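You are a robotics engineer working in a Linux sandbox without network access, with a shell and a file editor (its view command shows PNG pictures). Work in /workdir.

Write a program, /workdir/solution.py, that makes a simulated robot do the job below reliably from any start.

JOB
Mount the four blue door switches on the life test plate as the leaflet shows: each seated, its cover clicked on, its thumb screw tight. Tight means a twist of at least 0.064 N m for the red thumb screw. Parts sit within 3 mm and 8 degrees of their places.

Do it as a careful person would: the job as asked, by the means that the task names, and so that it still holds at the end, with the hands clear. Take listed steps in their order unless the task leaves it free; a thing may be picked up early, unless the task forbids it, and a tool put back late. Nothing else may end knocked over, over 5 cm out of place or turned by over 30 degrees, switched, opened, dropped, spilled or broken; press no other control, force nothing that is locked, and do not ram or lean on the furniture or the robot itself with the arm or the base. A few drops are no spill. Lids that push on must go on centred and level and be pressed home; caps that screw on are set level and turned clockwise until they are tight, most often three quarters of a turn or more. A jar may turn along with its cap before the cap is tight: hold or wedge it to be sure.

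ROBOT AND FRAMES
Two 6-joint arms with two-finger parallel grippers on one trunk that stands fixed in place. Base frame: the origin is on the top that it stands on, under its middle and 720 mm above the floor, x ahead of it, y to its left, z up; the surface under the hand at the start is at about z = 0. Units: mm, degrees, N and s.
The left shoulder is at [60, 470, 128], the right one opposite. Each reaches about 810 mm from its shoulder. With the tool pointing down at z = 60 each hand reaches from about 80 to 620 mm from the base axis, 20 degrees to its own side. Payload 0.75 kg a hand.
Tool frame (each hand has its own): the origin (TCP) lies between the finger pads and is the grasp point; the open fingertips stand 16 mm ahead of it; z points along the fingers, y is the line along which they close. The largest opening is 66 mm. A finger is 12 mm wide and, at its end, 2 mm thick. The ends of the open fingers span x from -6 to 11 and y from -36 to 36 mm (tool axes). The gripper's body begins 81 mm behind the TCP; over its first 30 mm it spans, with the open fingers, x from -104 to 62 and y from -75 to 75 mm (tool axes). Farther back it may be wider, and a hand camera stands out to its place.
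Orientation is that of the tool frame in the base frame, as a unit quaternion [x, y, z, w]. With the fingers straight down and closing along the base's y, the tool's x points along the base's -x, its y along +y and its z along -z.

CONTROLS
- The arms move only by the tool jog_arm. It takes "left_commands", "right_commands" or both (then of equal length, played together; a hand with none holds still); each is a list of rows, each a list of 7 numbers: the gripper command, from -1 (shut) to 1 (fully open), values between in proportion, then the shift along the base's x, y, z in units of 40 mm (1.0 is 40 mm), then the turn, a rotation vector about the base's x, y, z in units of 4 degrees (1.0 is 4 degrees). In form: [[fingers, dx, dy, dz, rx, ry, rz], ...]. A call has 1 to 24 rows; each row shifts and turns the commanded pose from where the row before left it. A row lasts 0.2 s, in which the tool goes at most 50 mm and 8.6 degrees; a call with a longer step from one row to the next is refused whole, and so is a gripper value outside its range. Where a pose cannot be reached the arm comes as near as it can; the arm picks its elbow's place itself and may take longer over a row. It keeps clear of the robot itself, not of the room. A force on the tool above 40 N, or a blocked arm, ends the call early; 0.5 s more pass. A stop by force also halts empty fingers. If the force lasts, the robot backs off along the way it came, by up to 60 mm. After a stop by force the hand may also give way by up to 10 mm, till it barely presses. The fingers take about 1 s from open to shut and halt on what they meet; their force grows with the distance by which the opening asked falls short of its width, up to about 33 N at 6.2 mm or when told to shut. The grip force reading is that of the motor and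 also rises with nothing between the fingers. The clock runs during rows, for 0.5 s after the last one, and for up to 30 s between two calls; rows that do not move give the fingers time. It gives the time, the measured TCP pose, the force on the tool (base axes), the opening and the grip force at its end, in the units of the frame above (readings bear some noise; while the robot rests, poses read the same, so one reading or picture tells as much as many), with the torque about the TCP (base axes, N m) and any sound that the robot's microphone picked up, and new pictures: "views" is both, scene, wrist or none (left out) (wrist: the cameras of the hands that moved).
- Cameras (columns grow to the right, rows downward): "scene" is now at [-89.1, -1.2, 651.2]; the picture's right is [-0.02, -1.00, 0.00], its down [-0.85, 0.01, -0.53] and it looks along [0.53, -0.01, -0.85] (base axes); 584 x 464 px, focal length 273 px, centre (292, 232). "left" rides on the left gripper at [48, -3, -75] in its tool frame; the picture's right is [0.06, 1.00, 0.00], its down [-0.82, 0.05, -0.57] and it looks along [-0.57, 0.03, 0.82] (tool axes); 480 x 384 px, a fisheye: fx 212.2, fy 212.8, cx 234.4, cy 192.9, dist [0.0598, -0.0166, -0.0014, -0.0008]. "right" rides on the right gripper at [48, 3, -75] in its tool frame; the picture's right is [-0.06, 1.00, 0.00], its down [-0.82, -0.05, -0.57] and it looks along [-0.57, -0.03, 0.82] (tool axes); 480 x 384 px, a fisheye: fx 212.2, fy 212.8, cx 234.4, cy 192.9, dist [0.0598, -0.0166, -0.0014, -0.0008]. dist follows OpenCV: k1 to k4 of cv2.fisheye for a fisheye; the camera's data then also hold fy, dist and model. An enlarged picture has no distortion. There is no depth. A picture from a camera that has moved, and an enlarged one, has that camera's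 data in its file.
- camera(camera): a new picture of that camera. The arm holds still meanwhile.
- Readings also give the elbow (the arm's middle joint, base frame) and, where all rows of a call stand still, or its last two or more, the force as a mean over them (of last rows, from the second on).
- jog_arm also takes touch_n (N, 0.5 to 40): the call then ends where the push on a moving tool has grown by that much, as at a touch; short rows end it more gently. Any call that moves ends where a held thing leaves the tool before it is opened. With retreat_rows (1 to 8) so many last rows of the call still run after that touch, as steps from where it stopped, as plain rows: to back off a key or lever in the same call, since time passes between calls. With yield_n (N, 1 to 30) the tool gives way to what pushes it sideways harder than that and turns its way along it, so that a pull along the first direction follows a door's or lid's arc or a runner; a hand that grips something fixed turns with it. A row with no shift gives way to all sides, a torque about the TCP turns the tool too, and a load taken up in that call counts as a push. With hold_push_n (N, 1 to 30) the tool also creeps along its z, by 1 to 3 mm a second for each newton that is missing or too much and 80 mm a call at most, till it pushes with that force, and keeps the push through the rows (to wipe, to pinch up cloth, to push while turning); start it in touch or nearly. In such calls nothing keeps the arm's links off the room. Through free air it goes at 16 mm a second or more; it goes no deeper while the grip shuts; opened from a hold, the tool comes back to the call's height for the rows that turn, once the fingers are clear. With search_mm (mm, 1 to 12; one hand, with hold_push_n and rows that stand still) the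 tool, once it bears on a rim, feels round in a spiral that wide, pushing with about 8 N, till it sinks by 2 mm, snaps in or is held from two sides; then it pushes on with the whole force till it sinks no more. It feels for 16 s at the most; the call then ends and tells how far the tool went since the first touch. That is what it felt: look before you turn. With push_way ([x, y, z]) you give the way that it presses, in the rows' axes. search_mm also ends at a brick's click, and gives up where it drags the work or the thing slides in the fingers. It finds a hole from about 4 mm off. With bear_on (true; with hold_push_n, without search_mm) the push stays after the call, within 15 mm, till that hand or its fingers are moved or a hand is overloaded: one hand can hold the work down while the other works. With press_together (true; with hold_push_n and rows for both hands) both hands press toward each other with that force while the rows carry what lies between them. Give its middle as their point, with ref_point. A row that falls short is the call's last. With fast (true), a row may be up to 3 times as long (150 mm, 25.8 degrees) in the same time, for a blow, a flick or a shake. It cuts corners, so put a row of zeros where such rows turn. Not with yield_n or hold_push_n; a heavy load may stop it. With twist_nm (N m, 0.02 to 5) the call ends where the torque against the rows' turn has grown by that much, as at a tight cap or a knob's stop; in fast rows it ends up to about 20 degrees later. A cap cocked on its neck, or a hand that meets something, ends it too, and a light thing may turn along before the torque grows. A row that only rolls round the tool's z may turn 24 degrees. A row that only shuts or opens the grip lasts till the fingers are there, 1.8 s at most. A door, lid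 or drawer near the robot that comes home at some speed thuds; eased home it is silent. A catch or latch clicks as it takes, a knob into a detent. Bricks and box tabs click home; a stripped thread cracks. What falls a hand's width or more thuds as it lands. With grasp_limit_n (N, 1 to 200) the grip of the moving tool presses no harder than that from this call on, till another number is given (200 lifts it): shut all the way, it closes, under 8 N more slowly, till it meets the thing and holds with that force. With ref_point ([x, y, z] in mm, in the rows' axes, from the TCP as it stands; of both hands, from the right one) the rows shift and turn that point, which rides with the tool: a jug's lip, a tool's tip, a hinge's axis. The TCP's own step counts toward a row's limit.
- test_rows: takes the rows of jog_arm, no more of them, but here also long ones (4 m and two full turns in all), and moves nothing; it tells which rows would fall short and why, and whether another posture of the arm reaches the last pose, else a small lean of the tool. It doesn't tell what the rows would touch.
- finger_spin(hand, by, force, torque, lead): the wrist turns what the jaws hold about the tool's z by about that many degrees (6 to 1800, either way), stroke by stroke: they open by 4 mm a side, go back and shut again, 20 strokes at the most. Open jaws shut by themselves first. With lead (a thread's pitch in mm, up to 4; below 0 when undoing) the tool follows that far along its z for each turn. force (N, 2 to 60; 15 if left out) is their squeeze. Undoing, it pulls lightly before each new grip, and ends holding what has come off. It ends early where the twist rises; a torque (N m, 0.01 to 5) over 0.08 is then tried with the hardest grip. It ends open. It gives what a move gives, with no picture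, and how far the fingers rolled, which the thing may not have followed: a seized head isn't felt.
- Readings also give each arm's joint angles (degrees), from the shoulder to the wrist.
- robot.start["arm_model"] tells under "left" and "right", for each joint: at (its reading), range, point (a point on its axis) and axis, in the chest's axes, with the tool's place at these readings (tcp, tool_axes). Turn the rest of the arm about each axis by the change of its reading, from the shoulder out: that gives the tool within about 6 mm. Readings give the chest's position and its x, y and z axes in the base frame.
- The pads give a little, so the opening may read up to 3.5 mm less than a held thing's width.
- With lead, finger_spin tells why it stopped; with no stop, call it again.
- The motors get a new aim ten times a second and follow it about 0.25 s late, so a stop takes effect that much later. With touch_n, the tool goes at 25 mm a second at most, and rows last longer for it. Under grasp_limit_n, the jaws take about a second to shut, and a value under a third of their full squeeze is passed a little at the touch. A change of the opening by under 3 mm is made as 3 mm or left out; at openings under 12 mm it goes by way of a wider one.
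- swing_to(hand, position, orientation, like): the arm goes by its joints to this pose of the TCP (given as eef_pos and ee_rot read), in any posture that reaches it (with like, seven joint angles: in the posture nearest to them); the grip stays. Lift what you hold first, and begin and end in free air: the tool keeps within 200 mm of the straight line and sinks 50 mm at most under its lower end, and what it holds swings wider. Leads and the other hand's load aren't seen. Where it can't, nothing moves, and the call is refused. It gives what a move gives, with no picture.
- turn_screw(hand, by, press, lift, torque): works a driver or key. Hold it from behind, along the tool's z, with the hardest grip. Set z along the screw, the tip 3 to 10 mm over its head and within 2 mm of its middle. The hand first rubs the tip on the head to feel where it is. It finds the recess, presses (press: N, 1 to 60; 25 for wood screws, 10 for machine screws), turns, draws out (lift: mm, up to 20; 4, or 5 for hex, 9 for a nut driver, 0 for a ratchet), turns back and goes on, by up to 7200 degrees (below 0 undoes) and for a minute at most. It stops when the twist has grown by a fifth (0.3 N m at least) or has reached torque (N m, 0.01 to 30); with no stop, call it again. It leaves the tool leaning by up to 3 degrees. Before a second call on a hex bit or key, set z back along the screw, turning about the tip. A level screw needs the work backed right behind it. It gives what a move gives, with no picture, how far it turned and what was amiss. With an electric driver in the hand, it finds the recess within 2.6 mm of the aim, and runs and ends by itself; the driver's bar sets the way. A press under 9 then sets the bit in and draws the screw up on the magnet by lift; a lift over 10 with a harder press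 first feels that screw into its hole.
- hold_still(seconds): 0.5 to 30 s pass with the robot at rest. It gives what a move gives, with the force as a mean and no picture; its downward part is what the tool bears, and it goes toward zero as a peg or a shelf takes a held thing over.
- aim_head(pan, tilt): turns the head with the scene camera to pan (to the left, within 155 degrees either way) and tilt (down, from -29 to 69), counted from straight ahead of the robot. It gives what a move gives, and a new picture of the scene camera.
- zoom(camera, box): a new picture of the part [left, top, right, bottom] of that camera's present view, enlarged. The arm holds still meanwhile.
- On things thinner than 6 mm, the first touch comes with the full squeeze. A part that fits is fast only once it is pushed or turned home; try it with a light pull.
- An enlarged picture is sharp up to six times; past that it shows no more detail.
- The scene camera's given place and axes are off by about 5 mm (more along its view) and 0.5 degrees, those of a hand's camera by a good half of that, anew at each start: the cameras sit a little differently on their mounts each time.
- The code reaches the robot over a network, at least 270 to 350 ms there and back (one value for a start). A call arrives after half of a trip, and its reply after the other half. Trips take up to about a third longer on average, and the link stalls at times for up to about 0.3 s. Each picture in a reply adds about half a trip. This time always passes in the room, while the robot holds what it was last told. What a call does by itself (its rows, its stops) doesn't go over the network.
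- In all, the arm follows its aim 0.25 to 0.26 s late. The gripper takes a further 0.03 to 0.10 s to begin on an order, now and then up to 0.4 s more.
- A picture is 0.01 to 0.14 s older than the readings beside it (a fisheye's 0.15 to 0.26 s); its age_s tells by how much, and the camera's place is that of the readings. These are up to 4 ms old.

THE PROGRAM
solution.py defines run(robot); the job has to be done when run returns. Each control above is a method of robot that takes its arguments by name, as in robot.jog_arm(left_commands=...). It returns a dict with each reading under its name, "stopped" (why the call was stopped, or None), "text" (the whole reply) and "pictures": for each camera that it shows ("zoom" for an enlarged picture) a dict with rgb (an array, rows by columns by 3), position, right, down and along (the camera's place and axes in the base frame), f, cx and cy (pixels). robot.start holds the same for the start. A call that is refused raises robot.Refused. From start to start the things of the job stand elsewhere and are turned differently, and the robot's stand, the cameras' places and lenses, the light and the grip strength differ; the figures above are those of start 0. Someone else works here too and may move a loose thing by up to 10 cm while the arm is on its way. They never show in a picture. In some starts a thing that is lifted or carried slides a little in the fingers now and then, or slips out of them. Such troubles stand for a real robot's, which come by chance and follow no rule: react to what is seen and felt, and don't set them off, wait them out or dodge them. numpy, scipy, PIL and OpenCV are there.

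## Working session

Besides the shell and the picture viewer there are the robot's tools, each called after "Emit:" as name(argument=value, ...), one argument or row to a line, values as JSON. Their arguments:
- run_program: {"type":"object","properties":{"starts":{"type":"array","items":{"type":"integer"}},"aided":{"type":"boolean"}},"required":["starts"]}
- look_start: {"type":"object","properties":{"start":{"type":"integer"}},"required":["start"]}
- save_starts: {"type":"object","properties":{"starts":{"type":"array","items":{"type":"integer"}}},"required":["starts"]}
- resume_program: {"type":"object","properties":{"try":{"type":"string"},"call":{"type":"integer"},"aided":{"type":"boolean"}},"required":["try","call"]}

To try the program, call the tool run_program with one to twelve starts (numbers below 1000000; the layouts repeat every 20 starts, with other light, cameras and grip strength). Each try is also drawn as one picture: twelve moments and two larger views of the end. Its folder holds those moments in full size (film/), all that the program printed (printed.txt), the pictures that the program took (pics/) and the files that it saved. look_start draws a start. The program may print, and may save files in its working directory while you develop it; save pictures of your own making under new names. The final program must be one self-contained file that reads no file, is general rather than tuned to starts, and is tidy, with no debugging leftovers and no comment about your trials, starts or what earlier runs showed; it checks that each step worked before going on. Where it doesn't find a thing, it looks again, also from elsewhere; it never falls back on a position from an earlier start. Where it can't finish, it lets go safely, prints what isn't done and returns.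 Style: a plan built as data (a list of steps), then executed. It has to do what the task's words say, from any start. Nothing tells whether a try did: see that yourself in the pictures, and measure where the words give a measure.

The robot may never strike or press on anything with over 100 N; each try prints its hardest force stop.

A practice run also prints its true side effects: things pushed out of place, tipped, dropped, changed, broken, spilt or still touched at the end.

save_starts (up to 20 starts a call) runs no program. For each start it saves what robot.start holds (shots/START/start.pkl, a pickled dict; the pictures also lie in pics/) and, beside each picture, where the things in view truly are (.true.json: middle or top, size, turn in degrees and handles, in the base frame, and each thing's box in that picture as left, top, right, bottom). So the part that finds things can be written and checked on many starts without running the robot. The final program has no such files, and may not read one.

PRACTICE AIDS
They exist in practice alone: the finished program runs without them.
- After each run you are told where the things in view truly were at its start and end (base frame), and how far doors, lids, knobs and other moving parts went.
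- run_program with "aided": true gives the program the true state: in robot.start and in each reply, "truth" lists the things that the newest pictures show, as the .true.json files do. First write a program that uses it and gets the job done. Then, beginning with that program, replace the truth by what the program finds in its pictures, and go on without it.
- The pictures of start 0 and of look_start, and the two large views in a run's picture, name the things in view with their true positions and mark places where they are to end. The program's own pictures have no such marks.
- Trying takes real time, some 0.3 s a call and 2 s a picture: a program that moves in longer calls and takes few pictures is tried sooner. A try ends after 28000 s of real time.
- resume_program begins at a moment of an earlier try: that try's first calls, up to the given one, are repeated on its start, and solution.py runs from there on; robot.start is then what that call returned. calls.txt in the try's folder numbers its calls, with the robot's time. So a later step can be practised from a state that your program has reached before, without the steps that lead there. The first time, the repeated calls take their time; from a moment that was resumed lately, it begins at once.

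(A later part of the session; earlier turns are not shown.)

View /workdir/pics/a.png

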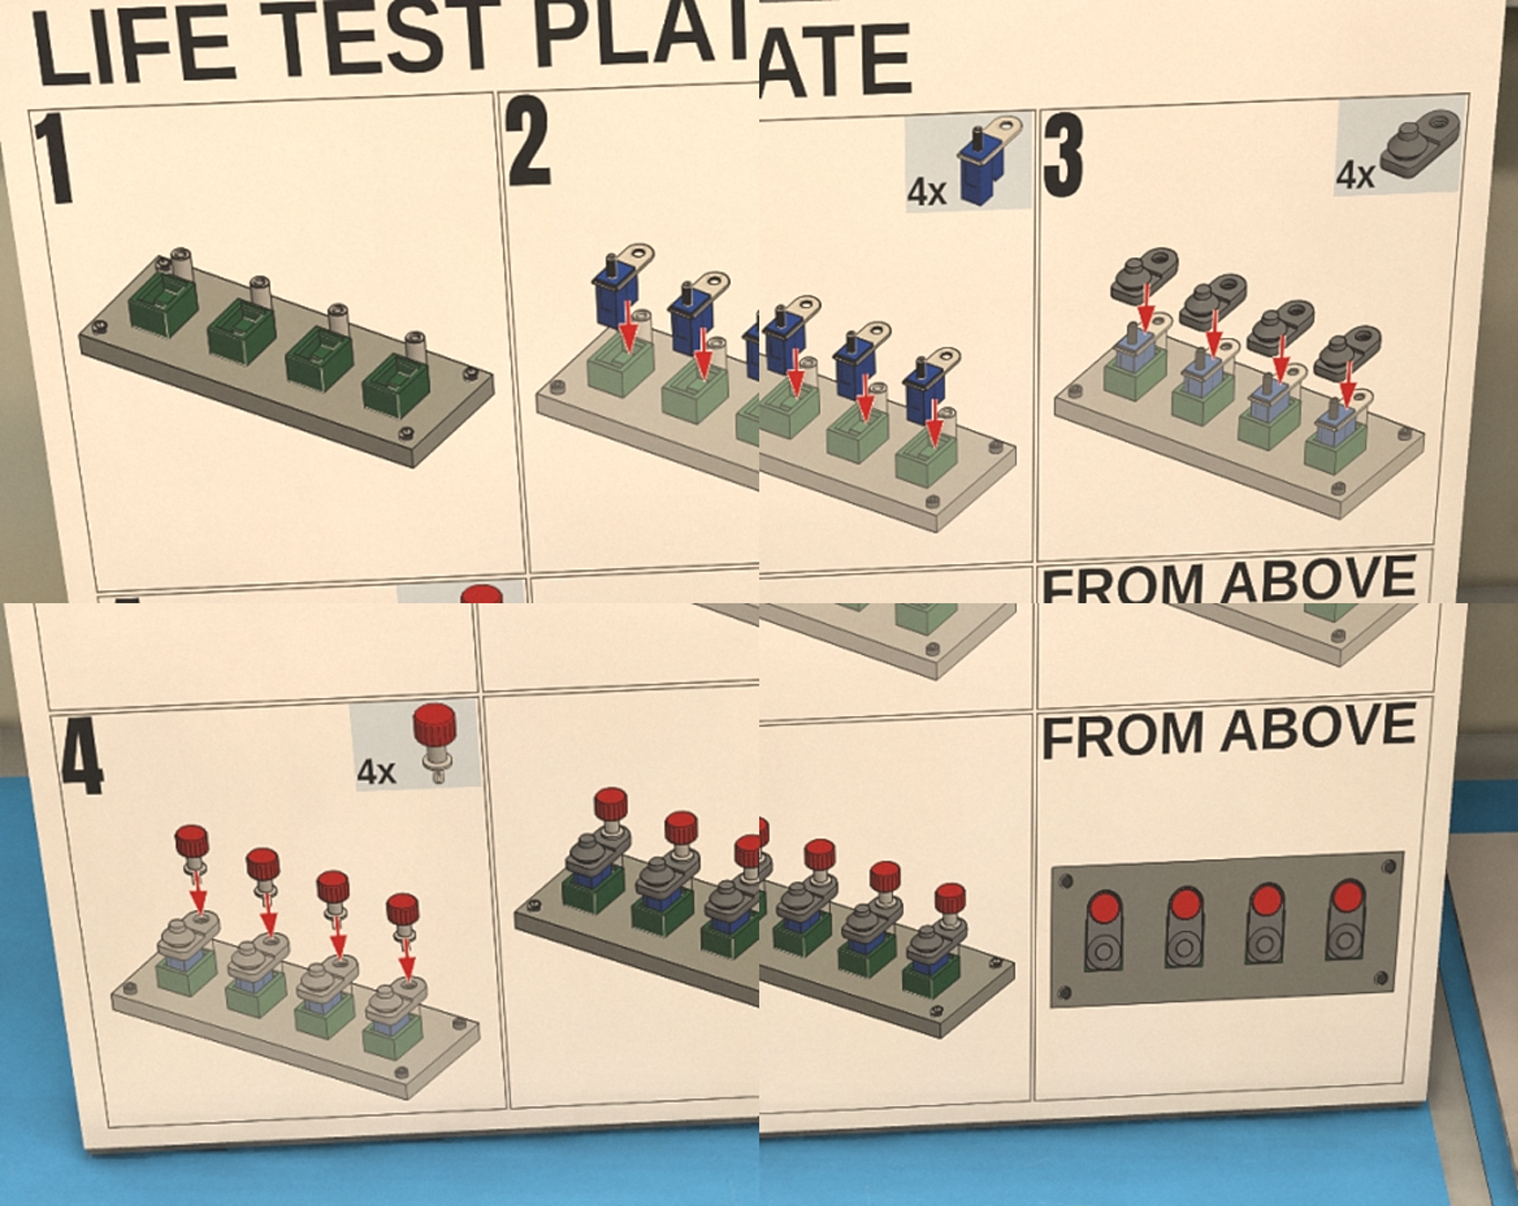

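View /workdir/pics/b.png

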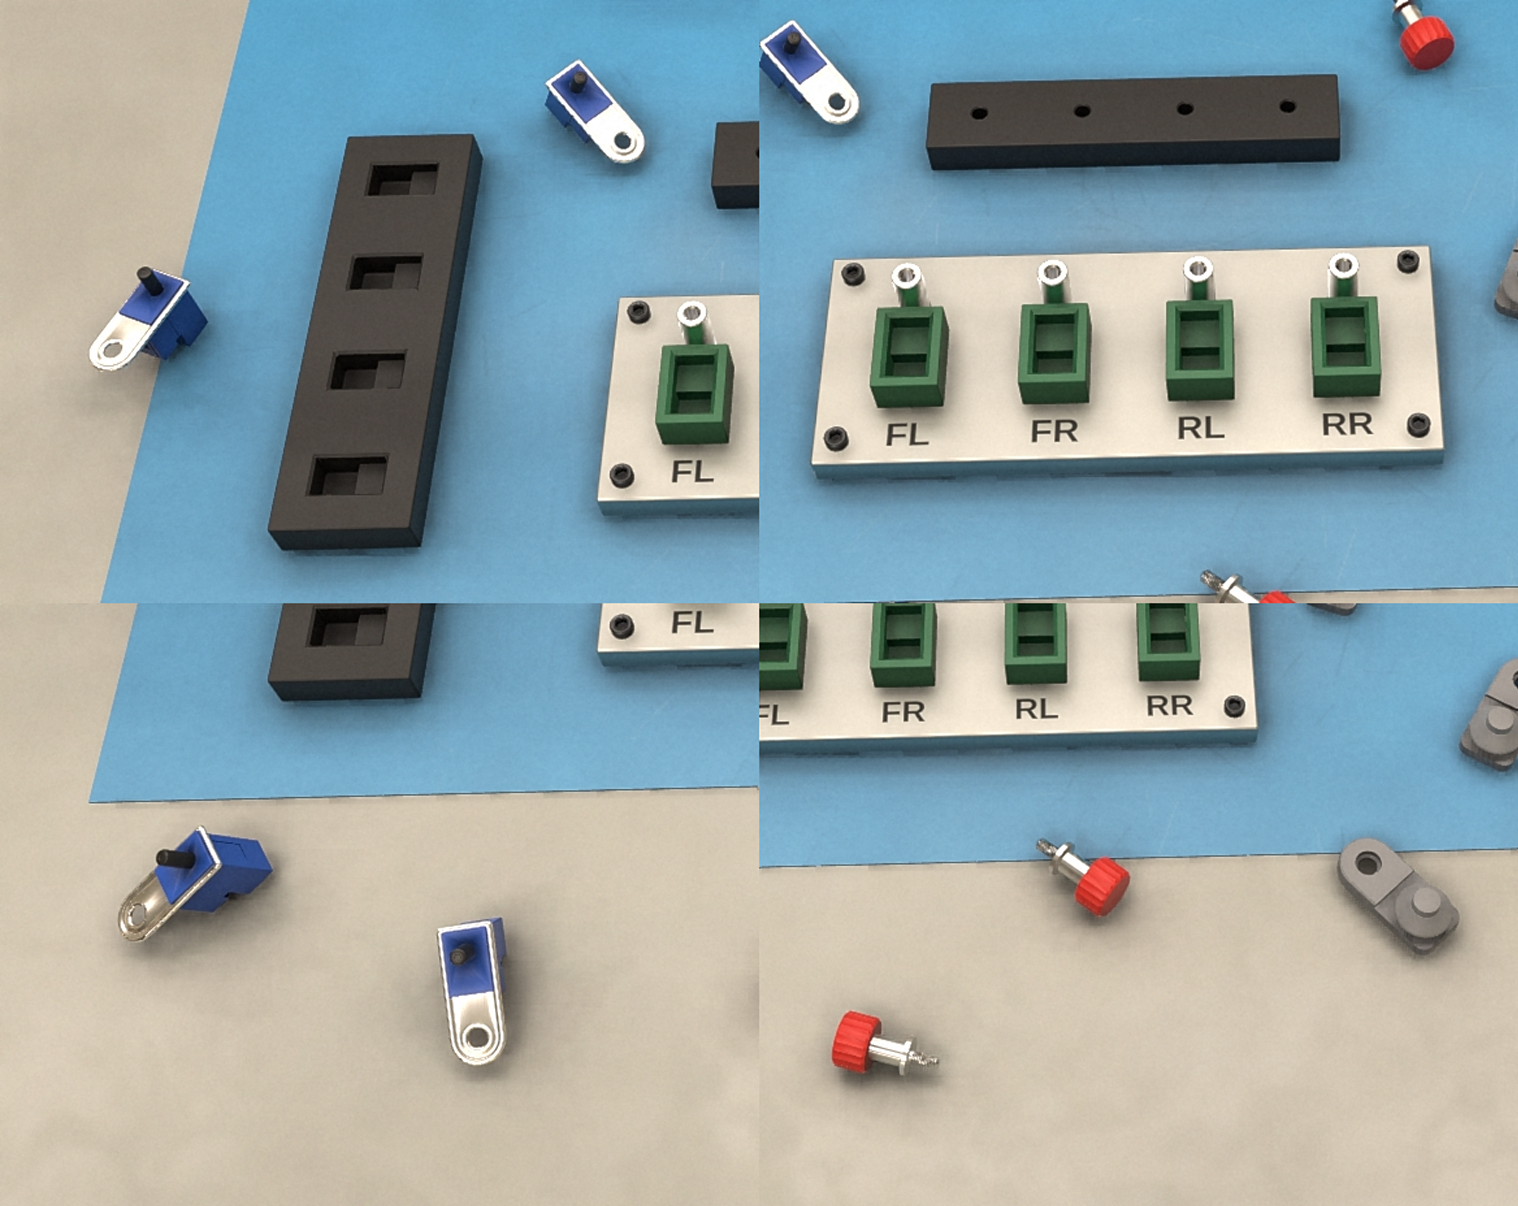

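```bash
cd /workdir; python3 -c "
import json,pickle
for i in range(20):
    d=json.load(open(f'shots/{i}/pics/000_scene.true.json'))
    s=pickle.load(open(f'shots/{i}/start.pkl','rb'))
    print(i,s['left_eef_pos'],s['right_eef_pos'],s['head pan, tilt'],s['pictures']['scene']['position'],s['pictures']['scene']['f'],s['chest position'])
    for n in ['blue door','grey switch','red thumb']:
        print('   ',n[:4],[ (*[int(v) for v in t['centre']],int(t['yaw']),t['tilt']) for t in d['things'] if t['name'].startswith(n)])
    print('    other',[ (t['name'],[int(v) for v in t['centre']]) for t in d['things'] if t['name'][:8] not in ('blue doo','grey swi','red thum')])
"
```

```text
0 [322.1, 334.8, 287.3] [394.5, -469.7, 202.2] [-1.0, 57.8] [-89.1  -1.2 651.2] 273.3 [-0.0, -0.0, 127.9]
    blue [(144, 188, 8, -172, 29), (338, 334, 14, 157, 0), (440, 180, 8, -134, 29), (181, 288, 8, 122, 29)]
    grey [(349, -103, 8, -22, 0), (199, -109, 8, 41, 0), (422, -143, 8, -11, 0), (276, -162, 8, -32, 0)]
    red  [(464, -62, 10, 23, 90), (313, -226, 10, -30, 90), (141, 76, 10, -107, 90), (209, 10, 10, 51, 90)]
    other [('black rubber boot', [388, -570, 11]), ('leaflet', [587, -470, 133]), ('coil spring', [373, -319, 23]), ('brown switch housing', [290, -568, 18])]
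1 [338.1, 101.0, 220.9] [313.7, -161.8, 222.1] [0.7, 58.7] [-90.    0.8 650.1] 230.9 [0.0, -0.1, 128.0]
    blue [(357, -12, 20, -142, 18), (444, 254, 14, -103, 0), (382, 310, 8, 101, 29), (205, 62, 8, -87, 29)]
    grey [(367, 60, 8, -89, 0), (214, -88, 8, -60, 0), (369, 136, 8, -101, 0), (345, -228, 8, 99, 0)]
    red  [(292, -173, 10, 103, 90), (249, 99, 10, -106, 90), (324, -113, 10, -128, 90), (423, -179, 10, 84, 90)]
    other [('boot tip', [367, 74, 18]), ('boot tip', [372, 149, 18]), ('switch plunger', [373, -3, 35]), ('boot tip', [347, -241, 18])]
2 [323.1, 142.5, 257.5] [340.7, -88.6, 246.3] [7.1, 60.8] [-93.    8.3 647.6] 249.9 [-0.0, 0.1, 127.8]
    blue [(412, 161, 8, -18, 29), (150, 214, 14, -38, 0), (329, 375, 8, -138, 29), (280, 208, 11, 74, 14)]
    grey [(146, -42, 8, -11, 0), (243, -158, 8, 90, 0), (157, 85, 8, 8, 0), (347, -138, 8, -17, 0)]
    red  [(376, -29, 10, 104, 90), (242, 93, 10, -23, 90), (436, -68, 10, -12, 90), (153, -175, 10, 54, 90)]
    other [('boot tip', [334, -134, 18]), ('switch plunger', [277, 200, 34]), ('switch plunger', [409, 162, 32]), ('boot tip', [243, -172, 18])]
3 [271.8, 319.4, 334.1] [394.9, -469.4, 202.6] [-2.6, 49.5] [-80.4  -3.6 662.1] 227.1 [0.0, 0.0, 128.0]
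    blue [(359, 351, 8, 25, 29), (244, 60, 14, 21, 0), (183, 275, 8, -43, 29), (207, 169, 8, -59, 29)]
    grey [(355, -155, 8, -162, 0), (270, -109, 8, 90, 0), (517, -214, 8, -146, 0), (169, -159, 8, -18, 0)]
    red  [(431, -153, 10, -46, 90), (441, 189, 10, -176, 90), (176, 92, 10, -99, 90), (446, -73, 10, -55, 90)]
    other [('black rubber boot', [388, -570, 11]), ('leaflet', [587, -470, 133]), ('brown switch housing', [290, -568, 18]), ('coil spring', [373, -319, 23])]
4 [370.0, 244.4, 222.4] [348.6, -44.4, 219.4] [8.9, 64.7] [-98.1   9.6 643.1] 240.4 [-0.0, -0.1, 128.1]
    blue [(340, 165, 8, 170, 29), (101, 179, 14, -166, 0), (203, 169, 10, -138, 21), (352, 276, 8, -59, 85)]
    grey [(76, -24, 8, -100, 0), (131, -155, 8, -131, 0), (253, -112, 8, -113, 0), (319, -158, 8, -49, 0)]
    red  [(7, 214, 10, -100, 90), (263, 314, 10, 164, 90), (356, 29, 10, 103, 90), (268, 4, 10, -109, 90)]
    other [('leaflet', [493, 139, 133]), ('switch plunger', [342, 164, 32]), ('switch plunger', [362, 298, 10]), ('boot tip', [258, -99, 18])]
5 [322.9, 377.1, 261.8] [286.2, 5.6, 219.2] [3.7, 63.5] [-96.1   4.2 644.4] 268.8 [0.1, 0.0, 128.2]
    blue [(299, 405, 8, 83, 29), (44, 110, 14, -106, 0), (288, 179, 8, 101, 29), (367, 174, 8, -49, 29)]
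    grey [(82, -6, 8, -97, 0), (250, -116, 8, -28, 0), (352, -135, 8, -21, 0), (345, -195, 8, -165, 0)]
    red  [(187, 329, 10, -176, 90), (98, -149, 10, -10, 90), (284, 11, 10, 42, 90), (147, -30, 10, -120, 90)]
    other [('screw holder', [318, 50, 8]), ('switch plunger', [299, 402, 32]), ('boot tip', [238, -110, 18]), ('boot tip', [339, -131, 18])]
6 [266.8, 233.4, 320.6] [284.0, -46.9, 271.0] [11.2, 60.4] [-93.3  13.2 648.1] 221.9 [0.0, 0.1, 128.1]
    blue [(361, -19, 10, 134, 21), (191, 155, 14, 109, 0), (247, 53, 8, 97, 29), (119, 135, 8, -22, 29)]
    grey [(130, -30, 8, 169, 0), (266, -124, 8, 155, 0), (384, -211, 8, -128, 0), (398, -124, 8, -81, 0)]
    red  [(437, 371, 10, -174, 90), (201, 88, 10, -95, 90), (437, 304, 10, -8, 90), (393, 127, 10, -7, 90)]
    other [('switch plunger', [247, 51, 32]), ('boot tip', [278, -130, 18]), ('boot tip', [144, -33, 18]), ('switch plunger', [195, 142, 34])]
7 [332.2, 254.2, 256.7] [345.9, -59.9, 220.3] [16.8, 55.6] [-89.6  21.2 654. ] 265.8 [0.2, 0.0, 128.2]
    blue [(169, 131, 8, 72, 29), (110, 106, 14, 76, 0), (359, 252, 11, -169, 18), (155, 255, 8, -45, 29)]
    grey [(342, -129, 8, -175, 0), (451, -169, 8, 52, 0), (236, 41, 8, 89, 0), (263, -61, 8, -124, 0)]
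    red  [(345, 14, 10, -111, 90), (256, 192, 13, -163, 99), (431, -74, 10, -32, 90), (361, -28, 10, 163, 90)]
    other [('boot tip', [271, -49, 18]), ('boot tip', [356, -128, 18]), ('switch plunger', [366, 253, 34]), ('boot tip', [235, 27, 18])]
8 [319.1, 271.3, 291.5] [349.2, -41.8, 220.3] [11.4, 63.0] [-96.5  12.8 645. ] 296.8 [-0.0, -0.0, 128.1]
    blue [(359, 134, 10, -160, 21), (220, 217, 14, 169, 0), (192, 342, 8, -153, 29), (441, 310, 8, -90, 29)]
    grey [(155, 65, 8, 56, 0), (364, -132, 8, -150, 0), (448, 172, 8, -147, 0), (210, -71, 8, 116, 0)]
    red  [(257, 164, 10, -130, 90), (302, 370, 10, -107, 90), (166, 1, 10, -139, 90), (402, -70, 10, 165, 90)]
    other [('boot tip', [376, -125, 18]), ('screw holder', [418, 50, 8]), ('boot tip', [216, -83, 18]), ('switch plunger', [234, 215, 34])]
9 [319.0, 152.3, 248.1] [326.4, -131.0, 221.0] [12.7, 66.8] [-101.6   13.1  640.8] 275.4 [0.1, 0.1, 128.3]
    blue [(192, 131, 8, 147, 29), (157, 301, 14, 27, 0), (444, 179, 8, 107, 29), (79, 122, 8, -32, 29)]
    grey [(191, -42, 8, -28, 0), (347, -178, 8, 156, 0), (284, -178, 8, -93, 0), (149, -224, 8, 50, 0)]
    red  [(350, -82, 10, -32, 90), (399, 181, 10, 68, 90), (257, 32, 10, 165, 90), (206, 41, 10, -167, 90)]
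    other [('boot tip', [284, -165, 18]), ('boot tip', [360, -183, 18]), ('switch plunger', [195, 130, 32]), ('switch plunger', [445, 176, 32])]
10 [300.6, 187.0, 278.5] [347.2, -55.7, 220.5] [11.9, 59.0] [-91.9  14.4 649.7] 280.2 [-0.1, 0.1, 128.0]
    blue [(147, 73, 8, 146, 29), (237, 279, 14, -85, 0), (182, 262, 8, -15, 29), (370, 363, 8, -118, 29)]
    grey [(313, -143, 8, -163, 0), (173, -106, 8, 95, 0), (505, -168, 8, 154, 0), (314, -60, 8, 75, 0)]
    red  [(218, -14, 10, -33, 90), (227, 174, 10, -89, 90), (384, -109, 10, 65, 90), (449, 232, 10, 163, 90)]
    other [('boot tip', [310, -73, 18]), ('boot tip', [326, -139, 18]), ('screw holder', [418, 100, 8]), ('switch plunger', [236, 293, 34])]
11 [254.6, 374.9, 336.0] [394.7, -469.4, 202.1] [17.5, 63.0] [-98.3  19.5 645. ] 253.3 [0.1, 0.1, 128.0]
    blue [(261, 326, 8, -71, 29), (261, 162, 14, -46, 0), (208, 326, 8, -103, 29), (195, 170, 8, 21, 29)]
    grey [(191, -21, 8, -34, 0), (51, -77, 8, -33, 0), (291, -211, 8, -157, 0), (401, -144, 8, 6, 0)]
    red  [(396, 185, 10, 64, 90), (322, 394, 10, 115, 90), (119, 111, 10, 53, 90), (248, 25, 10, -114, 90)]
    other [('black rubber boot', [388, -570, 11]), ('leaflet', [587, -470, 133]), ('brown switch housing', [290, -568, 18]), ('coil spring', [373, -319, 23])]
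12 [302.5, 290.5, 301.6] [287.6, -12.1, 219.7] [28.1, 53.6] [-93.3  35.7 656.6] 230.0 [-0.1, -0.1, 127.9]
    blue [(385, 271, 8, -172, 29), (157, 344, 14, -43, 0), (461, 332, 8, -23, 29), (383, 193, 8, 169, 29)]
    grey [(167, 27, 8, 135, 0), (205, -110, 8, 51, 0), (150, 138, 8, -165, 0), (327, -114, 8, -77, 0)]
    red  [(461, 123, 10, 136, 90), (434, -96, 10, 17, 90), (285, 176, 10, -21, 90), (247, 60, 10, -116, 90)]
    other [('boot tip', [324, -101, 18]), ('boot tip', [177, 17, 18]), ('boot tip', [197, -121, 18]), ('screw holder', [418, 50, 8])]
13 [376.7, 367.8, 292.7] [287.5, 4.8, 219.4] [11.0, 66.0] [-100.1   11.7  641.7] 280.3 [0.1, -0.0, 128.0]
    blue [(294, 414, 8, 137, 29), (134, 46, 14, -39, 0), (216, 198, 8, 36, 29), (330, 336, 8, -174, 29)]
    grey [(94, -180, 8, 0, 0), (529, -202, 8, -72, 0), (222, -165, 8, 95, 0), (425, -89, 8, -78, 0)]
    red  [(424, 90, 10, 128, 90), (442, 343, 10, -172, 90), (137, 120, 10, -6, 90), (103, 162, 10, -5, 90)]
    other [('screw holder', [368, 50, 8]), ('switch plunger', [124, 55, 34]), ('boot tip', [422, -76, 18]), ('switch plunger', [332, 336, 32])]
14 [383.1, 451.8, 268.5] [286.4, -16.9, 219.5] [2.0, 54.4] [-85.3   2.7 655.4] 245.0 [-0.2, 0.1, 127.8]
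    blue [(167, 166, 8, -40, 29), (170, 243, 14, 146, 0), (340, 177, 8, -161, 29), (83, 278, 8, -159, 29)]
    grey [(368, -112, 8, 110, 0), (168, 105, 8, -164, 0), (458, 185, 8, 42, 0), (228, -183, 8, -90, 0)]
    red  [(307, -235, 10, 6, 90), (299, -103, 10, 153, 90), (466, -108, 10, -35, 90), (139, -11, 10, 143, 90)]
    other [('boot tip', [373, -125, 18]), ('boot tip', [181, 108, 18]), ('screw holder', [418, 50, 8]), ('boot tip', [228, -169, 18])]
15 [337.1, 103.4, 220.7] [314.5, -161.2, 276.7] [17.2, 64.0] [-99.3  18.7 643.9] 235.0 [-0.1, -0.1, 127.9]
    blue [(245, 20, 8, -56, 85), (198, 300, 14, 55, 0), (342, 400, 8, 133, 29), (429, -68, 8, -14, 29)]
    grey [(149, 96, 8, -81, 0), (331, -135, 8, 71, 0), (106, -53, 8, -45, 0), (195, -264, 8, 149, 0)]
    red  [(392, 334, 10, 18, 90), (436, -204, 10, -78, 90), (428, -128, 10, 84, 90), (213, -32, 10, -174, 90)]
    other [('screw holder', [418, 50, 8]), ('switch carrier', [343, 250, 8]), ('boot tip', [326, -148, 18]), ('switch plunger', [221, 20, 10])]
16 [290.9, 302.3, 333.1] [394.8, -470.6, 202.4] [26.9, 58.8] [-97.7  31.7 650. ] 300.0 [0.1, -0.0, 127.9]
    blue [(393, 226, 8, -14, 29), (181, 239, 14, 83, 0), (387, 374, 8, 119, 29), (233, 402, 8, 39, 29)]
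    grey [(130, 159, 8, -174, 0), (135, 68, 8, -21, 0), (106, -4, 8, 150, 0), (184, -21, 8, 162, 0)]
    red  [(87, 315, 10, -113, 90), (280, 235, 10, 113, 90), (321, 139, 10, 69, 90), (240, -89, 10, 37, 90)]
    other [('leaflet', [537, -420, 133]), ('black rubber boot', [338, -520, 11]), ('brown switch housing', [240, -518, 18]), ('coil spring', [323, -269, 23])]
17 [277.3, 314.3, 324.2] [286.5, 5.1, 219.7] [10.0, 53.7] [-85.6  13.1 656.4] 268.5 [-0.0, -0.2, 127.9]
    blue [(177, 326, 8, 36, 29), (199, 84, 14, 76, 0), (254, 44, 8, 101, 29), (168, 172, 11, 109, 17)]
    grey [(295, -99, 8, 165, 0), (427, -111, 8, -47, 0), (457, -261, 8, -85, 0), (252, -193, 8, -2, 0)]
    red  [(394, 248, 10, -135, 90), (478, 294, 10, -89, 90), (382, 101, 10, -15, 90), (445, 170, 10, 77, 90)]
    other [('switch plunger', [255, 42, 32]), ('switch plunger', [195, 70, 34]), ('boot tip', [308, -103, 18]), ('screw holder', [418, 50, 8])]
18 [302.8, 289.7, 304.0] [287.0, -16.1, 219.7] [11.3, 60.4] [-93.4  13.3 648. ] 283.6 [-0.1, 0.1, 128.0]
    blue [(419, 329, 13, -78, 6), (269, 422, 8, 131, 29), (113, 239, 8, 142, 29), (403, 251, 8, 115, 29)]
    grey [(145, -116, 8, -128, 0), (187, 4, 8, -68, 0), (192, 196, 8, 70, 0), (366, -177, 8, -148, 0)]
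    red  [(219, 123, 10, -143, 90), (508, -121, 10, -23, 90), (294, -140, 10, 84, 90), (339, -93, 10, 100, 90)]
    other [('boot tip', [182, 17, 18]), ('boot tip', [154, -105, 18]), ('boot tip', [378, -170, 18]), ('screw holder', [418, 100, 8])]
19 [346.1, 234.5, 222.6] [286.5, -23.5, 220.1] [12.6, 62.3] [-95.9  14.3 645.8] 228.1 [-0.1, 0.1, 128.3]
    blue [(280, 371, 8, 112, 29), (470, 190, 14, -90, 0), (394, 309, 8, -99, 29), (374, 126, 8, -72, 29)]
    grey [(338, -95, 8, 110, 0), (428, -138, 8, 20, 0), (228, -30, 8, -68, 0), (282, -139, 8, 60, 0)]
    red  [(381, 54, 10, -104, 90), (377, -23, 10, -164, 90), (184, 43, 10, -35, 90), (124, 38, 10, -100, 90)]
    other [('boot tip', [223, -18, 18]), ('switch carrier', [343, 250, 8]), ('switch plunger', [373, 128, 32]), ('boot tip', [343, -108, 18])]
```

View /workdir/pics/m0.png

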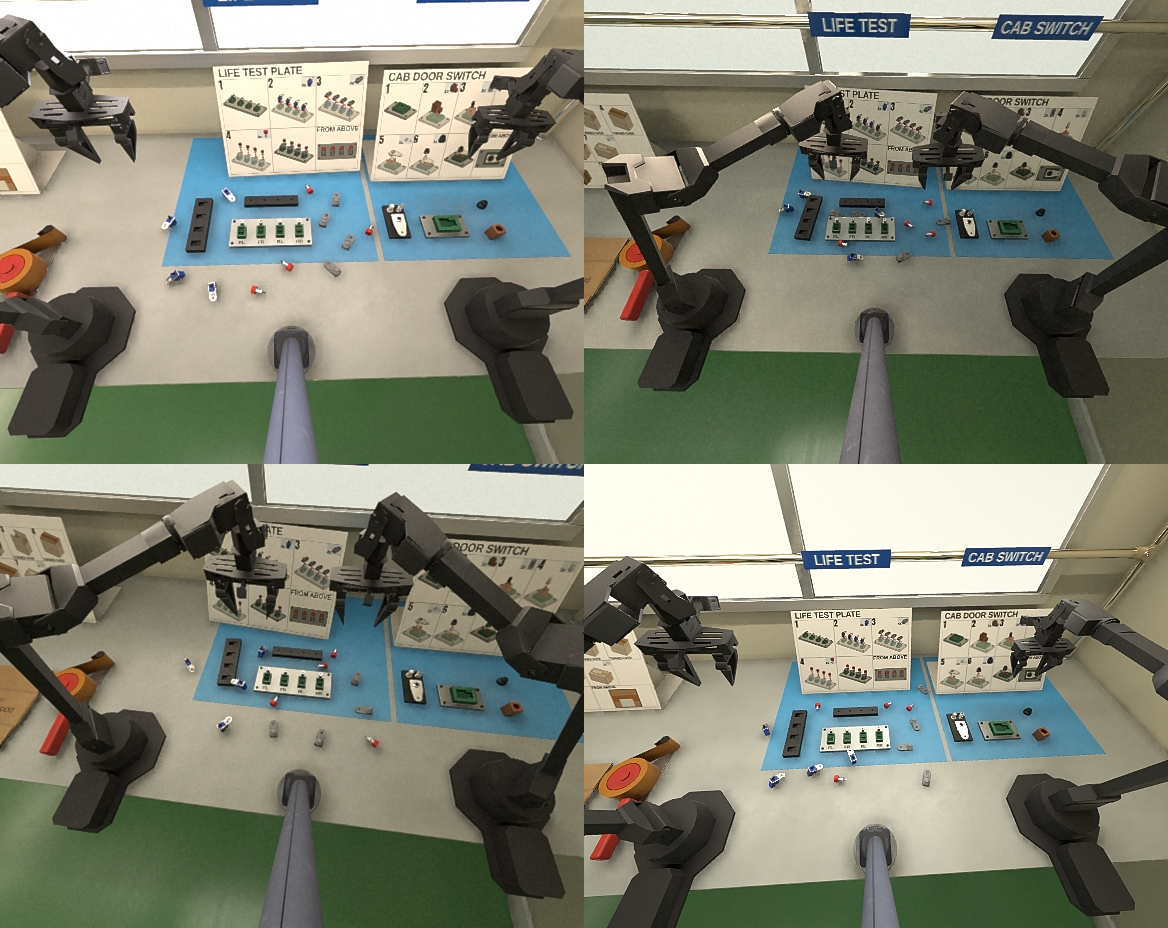

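View /workdir/pics/m4.png

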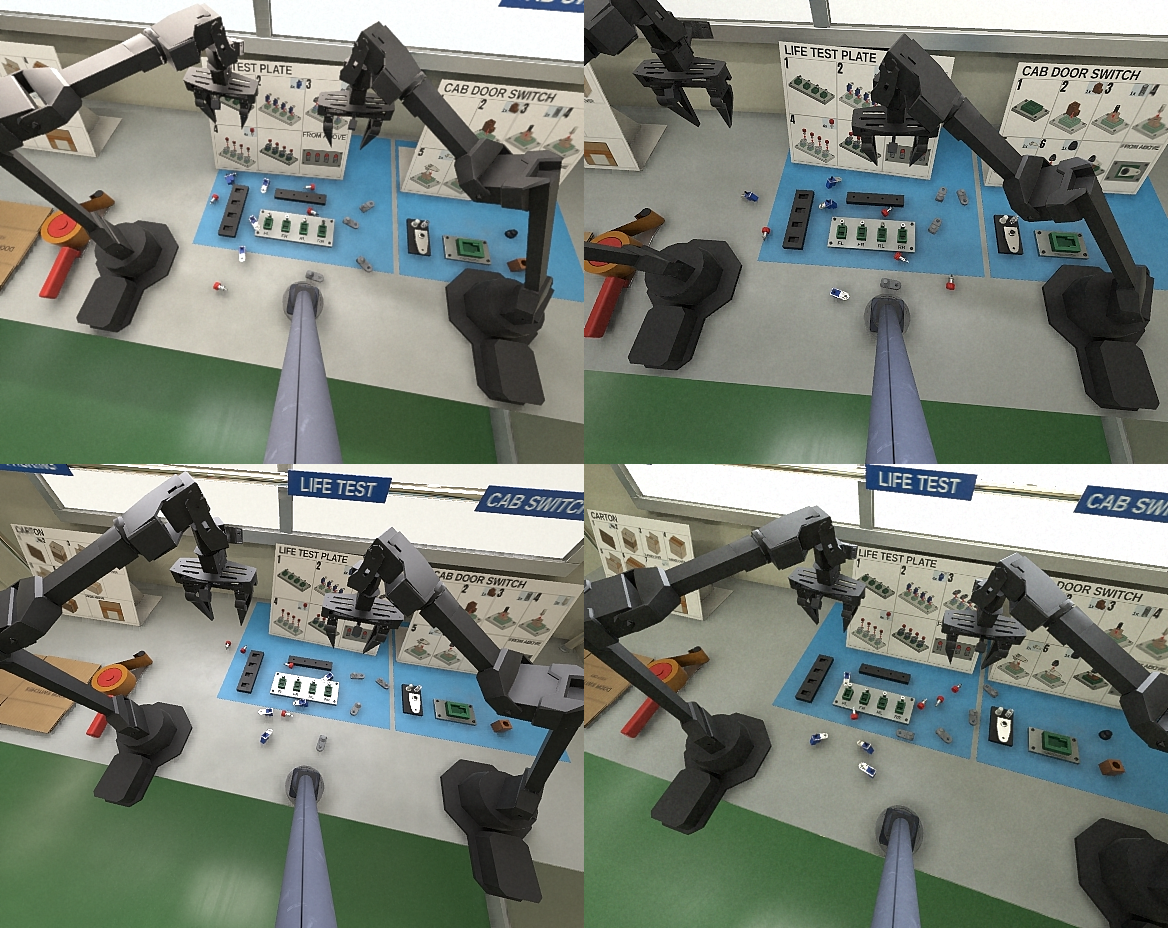

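```bash
cd /workdir; cat > solution.py <<'E'
import numpy as np, os, time, sys
from scipy.spatial.transform import Rotation as Rot
def run(robot):
    print(os.getcwd(), os.listdir('.'), os.path.exists('/workdir/shots'), os.cpu_count(), sys.version)
    print(robot.start.keys())
    print(robot.start.get('truth'))
    def show(tag,r):
        print(tag, r['clock'], r['left_eef_pos'], np.round((Rot.from_quat(r['left_ee_rot'])*Rot.from_quat([0,1,0,0]).inv()).as_rotvec(degrees=True),2), r['left_contact_force'], r['left_joint angles'], r['stopped'])
    show('start',robot.start)
    t=time.time()
    r=robot.jog_arm(left_commands=[[1,0,0,0,0,0,0]]); print(r['text']); print(r.keys()); show('zero',r)
    r=robot.jog_arm(left_commands=[[1,0,-0.5,-0.5,0,0,0]]*8); show('move 0,-160,-160',r)
    r=robot.jog_arm(left_commands=[[1,0,0,0,0,0,0]]); show('zero',r)
    r=robot.jog_arm(left_commands=[[1,0,0,0,0,0,0]]*3); show('zero',r)
    for ax in range(3):
        for sg in (1,-1):
            for k in range(8):
                row=[1,0,0,0,0,0,0]; row[1+ax]=sg*1/40
                r=robot.jog_arm(left_commands=[row]); show(f'step {ax} {sg}',r)
    print('real',time.time()-t); t=time.time()
    r=robot.camera(camera='left'); print(r['text'], {k:v for k,v in r['pictures']['left'].items() if k!='rgb'})
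    print('real',time.time()-t); t=time.time()
    r=robot.zoom(camera='left',box=[160,60,320,188]); print(r['text'], {k:v for k,v in r['pictures']['zoom'].items() if k!='rgb'})
    print('real',time.time()-t); t=time.time()
    r=robot.zoom(camera='left',box=[60,0,420,288]); print(r['text'], {k:v for k,v in r['pictures']['zoom'].items() if k!='rgb'})
    r=robot.zoom(camera='left',box=[0,0,160,128]); print(r['text'], {k:v for k,v in r['pictures']['zoom'].items() if k!='rgb'})
    r=robot.zoom(camera='left',box=[0,0,160,60]); print(r['text'], {k:v for k,v in r['pictures']['zoom'].items() if k!='rgb'})
    print(r.get('truth'))
    r=robot.test_rows(left_commands=[[1,0,-8,0,0,0,0]]); print(r)
E
```

```text
(no output)
```

Emit:
run_program(
  starts=[0],
  aided=true,
)

```text
start 0: the program ran to its end; ended at 62 s after 58 calls; force stops 0; side effects: none; picture: runs/003_start0/film.png
truly, at the start (base frame, mm): blue door switch middle [144.0, 188.0, 8.0], turned -172.0 degrees; blue door switch middle [338.0, 334.0, 14.0], turned 157.0 degrees; blue door switch middle [440.0, 180.0, 8.0], turned -134.0 degrees; blue door switch middle [181.0, 288.0, 8.0], turned 122.0 degrees; grey switch cover middle [349.0, -103.0, 8.0], turned -22.0 degrees; red thumb screw middle [464.0, -62.0, 10.0], turned 23.0 degrees; grey switch cover middle [199.0, -109.0, 8.0], turned 41.0 degrees; red thumb screw middle [313.0, -226.0, 10.0], turned -30.0 degrees; grey switch cover middle [422.0, -143.0, 8.0], turned -11.0 degrees; red thumb screw middle [141.0, 76.0, 10.0], turned -107.0 degrees; grey switch cover middle [276.0, -162.0, 8.0], turned -32.0 degrees; red thumb screw middle [209.0, 10.0, 10.0], turned 51.0 degrees; black rubber boot middle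 [388.0, -570.0, 11.0], turned -90.0 degrees; leaflet middle [587.0, -470.0, 133.0], turned -90.0 degrees; coil spring middle [373.0, -319.0, 23.0], turned -90.0 degrees; brown switch housing middle [290.0, -568.0, 18.0], turned -78.0 degrees
truly, at the end (base frame, mm): blue door switch middle [144.0, 188.0, 8.0], turned -172.0 degrees; blue door switch middle [338.0, 334.0, 14.0], turned 157.0 degrees; blue door switch middle [440.0, 180.0, 8.0], turned -134.0 degrees; blue door switch middle [181.0, 288.0, 8.0], turned 122.0 degrees; grey switch cover middle [349.0, -103.0, 8.0], turned -22.0 degrees; red thumb screw middle [464.0, -62.0, 10.0], turned 23.0 degrees; grey switch cover middle [199.0, -109.0, 8.0], turned 41.0 degrees; red thumb screw middle [313.0, -226.0, 10.0], turned -30.0 degrees; grey switch cover middle [422.0, -143.0, 8.0], turned -11.0 degrees; red thumb screw middle [141.0, 76.0, 10.0], turned -107.0 degrees; grey switch cover middle [276.0, -162.0, 8.0], turned -32.0 degrees; red thumb screw middle [209.0, 10.0, 10.0], turned 51.0 degrees; switch carrier middle [343.0, 250.0, 8.0], turned -90.0 degrees; switch plunger middle [351.0, 329.0, 34.0], slid to 0.0 (shut 0.0, open 8.0); screw holder middle [418.0, 50.0, 8.0], turned -90.0 degrees; switch plunger middle [182.0, 286.0, 32.0], slid to 0.0 (shut 0.0, open 8.0)
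truly, parts that move: switch plunger slides from 0 (shut) to 8 (open) mm: 0 at the start, 0 to 0 on the way, 0 at the end
: 'row 1 (row 1: the arm is stretched; short by 111.0 mm and 0.0 degrees; no clear posture reaches the last pose from here)', 'truth': [{'name': 'blue door switch', 'centre': [144.0, 188.0, 8.0], 'size': [45.0, 18.0, 28.0], 'yaw': -172.0, 'tilt': 29, 'foot_top_z': [-15.0, 31.0]}, {'name': 'blue door switch', 'centre': [338.0, 334.0, 14.0], 'size': [45.0, 18.0, 28.0], 'yaw': 157.0, 'tilt': 0, 'foot_top_z': [0.0, 28.0]}, {'name': 'blue door switch', 'centre': [440.0, 180.0, 8.0], 'size': [45.0, 18.0, 28.0], 'yaw': -134.0, 'tilt': 29, 'foot_top_z': [-15.0, 31.0]}, {'name': 'blue door switch', 'centre': [181.0, 288.0, 8.0], 'size': [45.0, 18.0, 28.0], 'yaw': 122.0, 'tilt': 29, 'foot_top_z': [-15.0, 31.0]}, {'name': 'grey switch cover', 'centre': [349.0, -103.0, 8.0], 'size': [50.0, 22.0, 15.0], 'yaw': -22.0, 'tilt': 0, 'foot_top_z': [0.0, 15.0]}, {'name': 'red thumb screw', 'centre': [464.0, -62.0, 10.0], 'size': [20.0, 20.0, 37.0], 'yaw': 23.0, 'tilt': 90, 'foot_top_z': [0.0, 20.0]}, {'name': 'grey switch cover', 'centre': [199.0, -109.0, 8.0], 'size': [50.0, 22.0, 15.0], 'yaw': 41.0, 'tilt': 0, 'foot_top_z': [0.0, 15.0]}, {'name': 'red thumb screw', 'centre': [313.0, -226.0, 10.0], 'size': [20.0, 20.0, 37.0], 'yaw': -30.0, 'tilt': 90, 'foot_top_z': [0.0, 20.0]}, {'name': 'grey switch cover', 'centre': [422.0, -143.0, 8.0], 'size': [50.0, 22.0, 15.0], 'yaw': -11.0, 'tilt': 0, 'foot_top_z': [0.0, 15.0]}, {'name': 'red thumb screw', 'centre': [141.0, 76.0, 10.0], 'size': [20.0, 20.0, 37.0], 'yaw': -107.0, 'tilt': 90, 'foot_top_z': [0.0, 20.0]}, {'name': 'grey switch cover', 'centre': [276.0, -162.0, 8.0], 'size': [50.0, 22.0, 15.0], 'yaw': -32.0, 'tilt':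 0, 'foot_top_z': [0.0, 15.0]}, {'name': 'red thumb screw', 'centre': [209.0, 10.0, 10.0], 'size': [20.0, 20.0, 37.0], 'yaw': 51.0, 'tilt': 90, 'foot_top_z': [0.0, 20.0]}, {'name': 'switch carrier', 'centre': [343.0, 250.0, 8.0], 'size': [50.0, 176.0, 16.0], 'yaw': -90.0, 'tilt': 0, 'foot_top_z': [0.0, 16.0]}, {'name': 'switch plunger', 'centre': [351.0, 329.0, 34.0], 'handles': [[351.0, 329.0, 39.0]], 'moves': 'slides', 'axis': [0.0, 0.0, -1.0], 'now': 0.0, 'shut_open': [0.0, 8.0]}, {'name': 'screw holder', 'centre': [418.0, 50.0, 8.0], 'size': [160.0, 32.0, 16.0], 'yaw': -90.0, 'tilt': 0, 'foot_top_z': [0.0, 16.0]}, {'name': 'switch plunger', 'centre': [182.0, 286.0, 32.0], 'handles': [[181.0, 288.0, 37.0]], 'moves': 'slides', 'axis': [0.26, -0.4, -0.88], 'now': 0.0, 'shut_open': [0.0, 8.0]}], 'pictures': {}}
```

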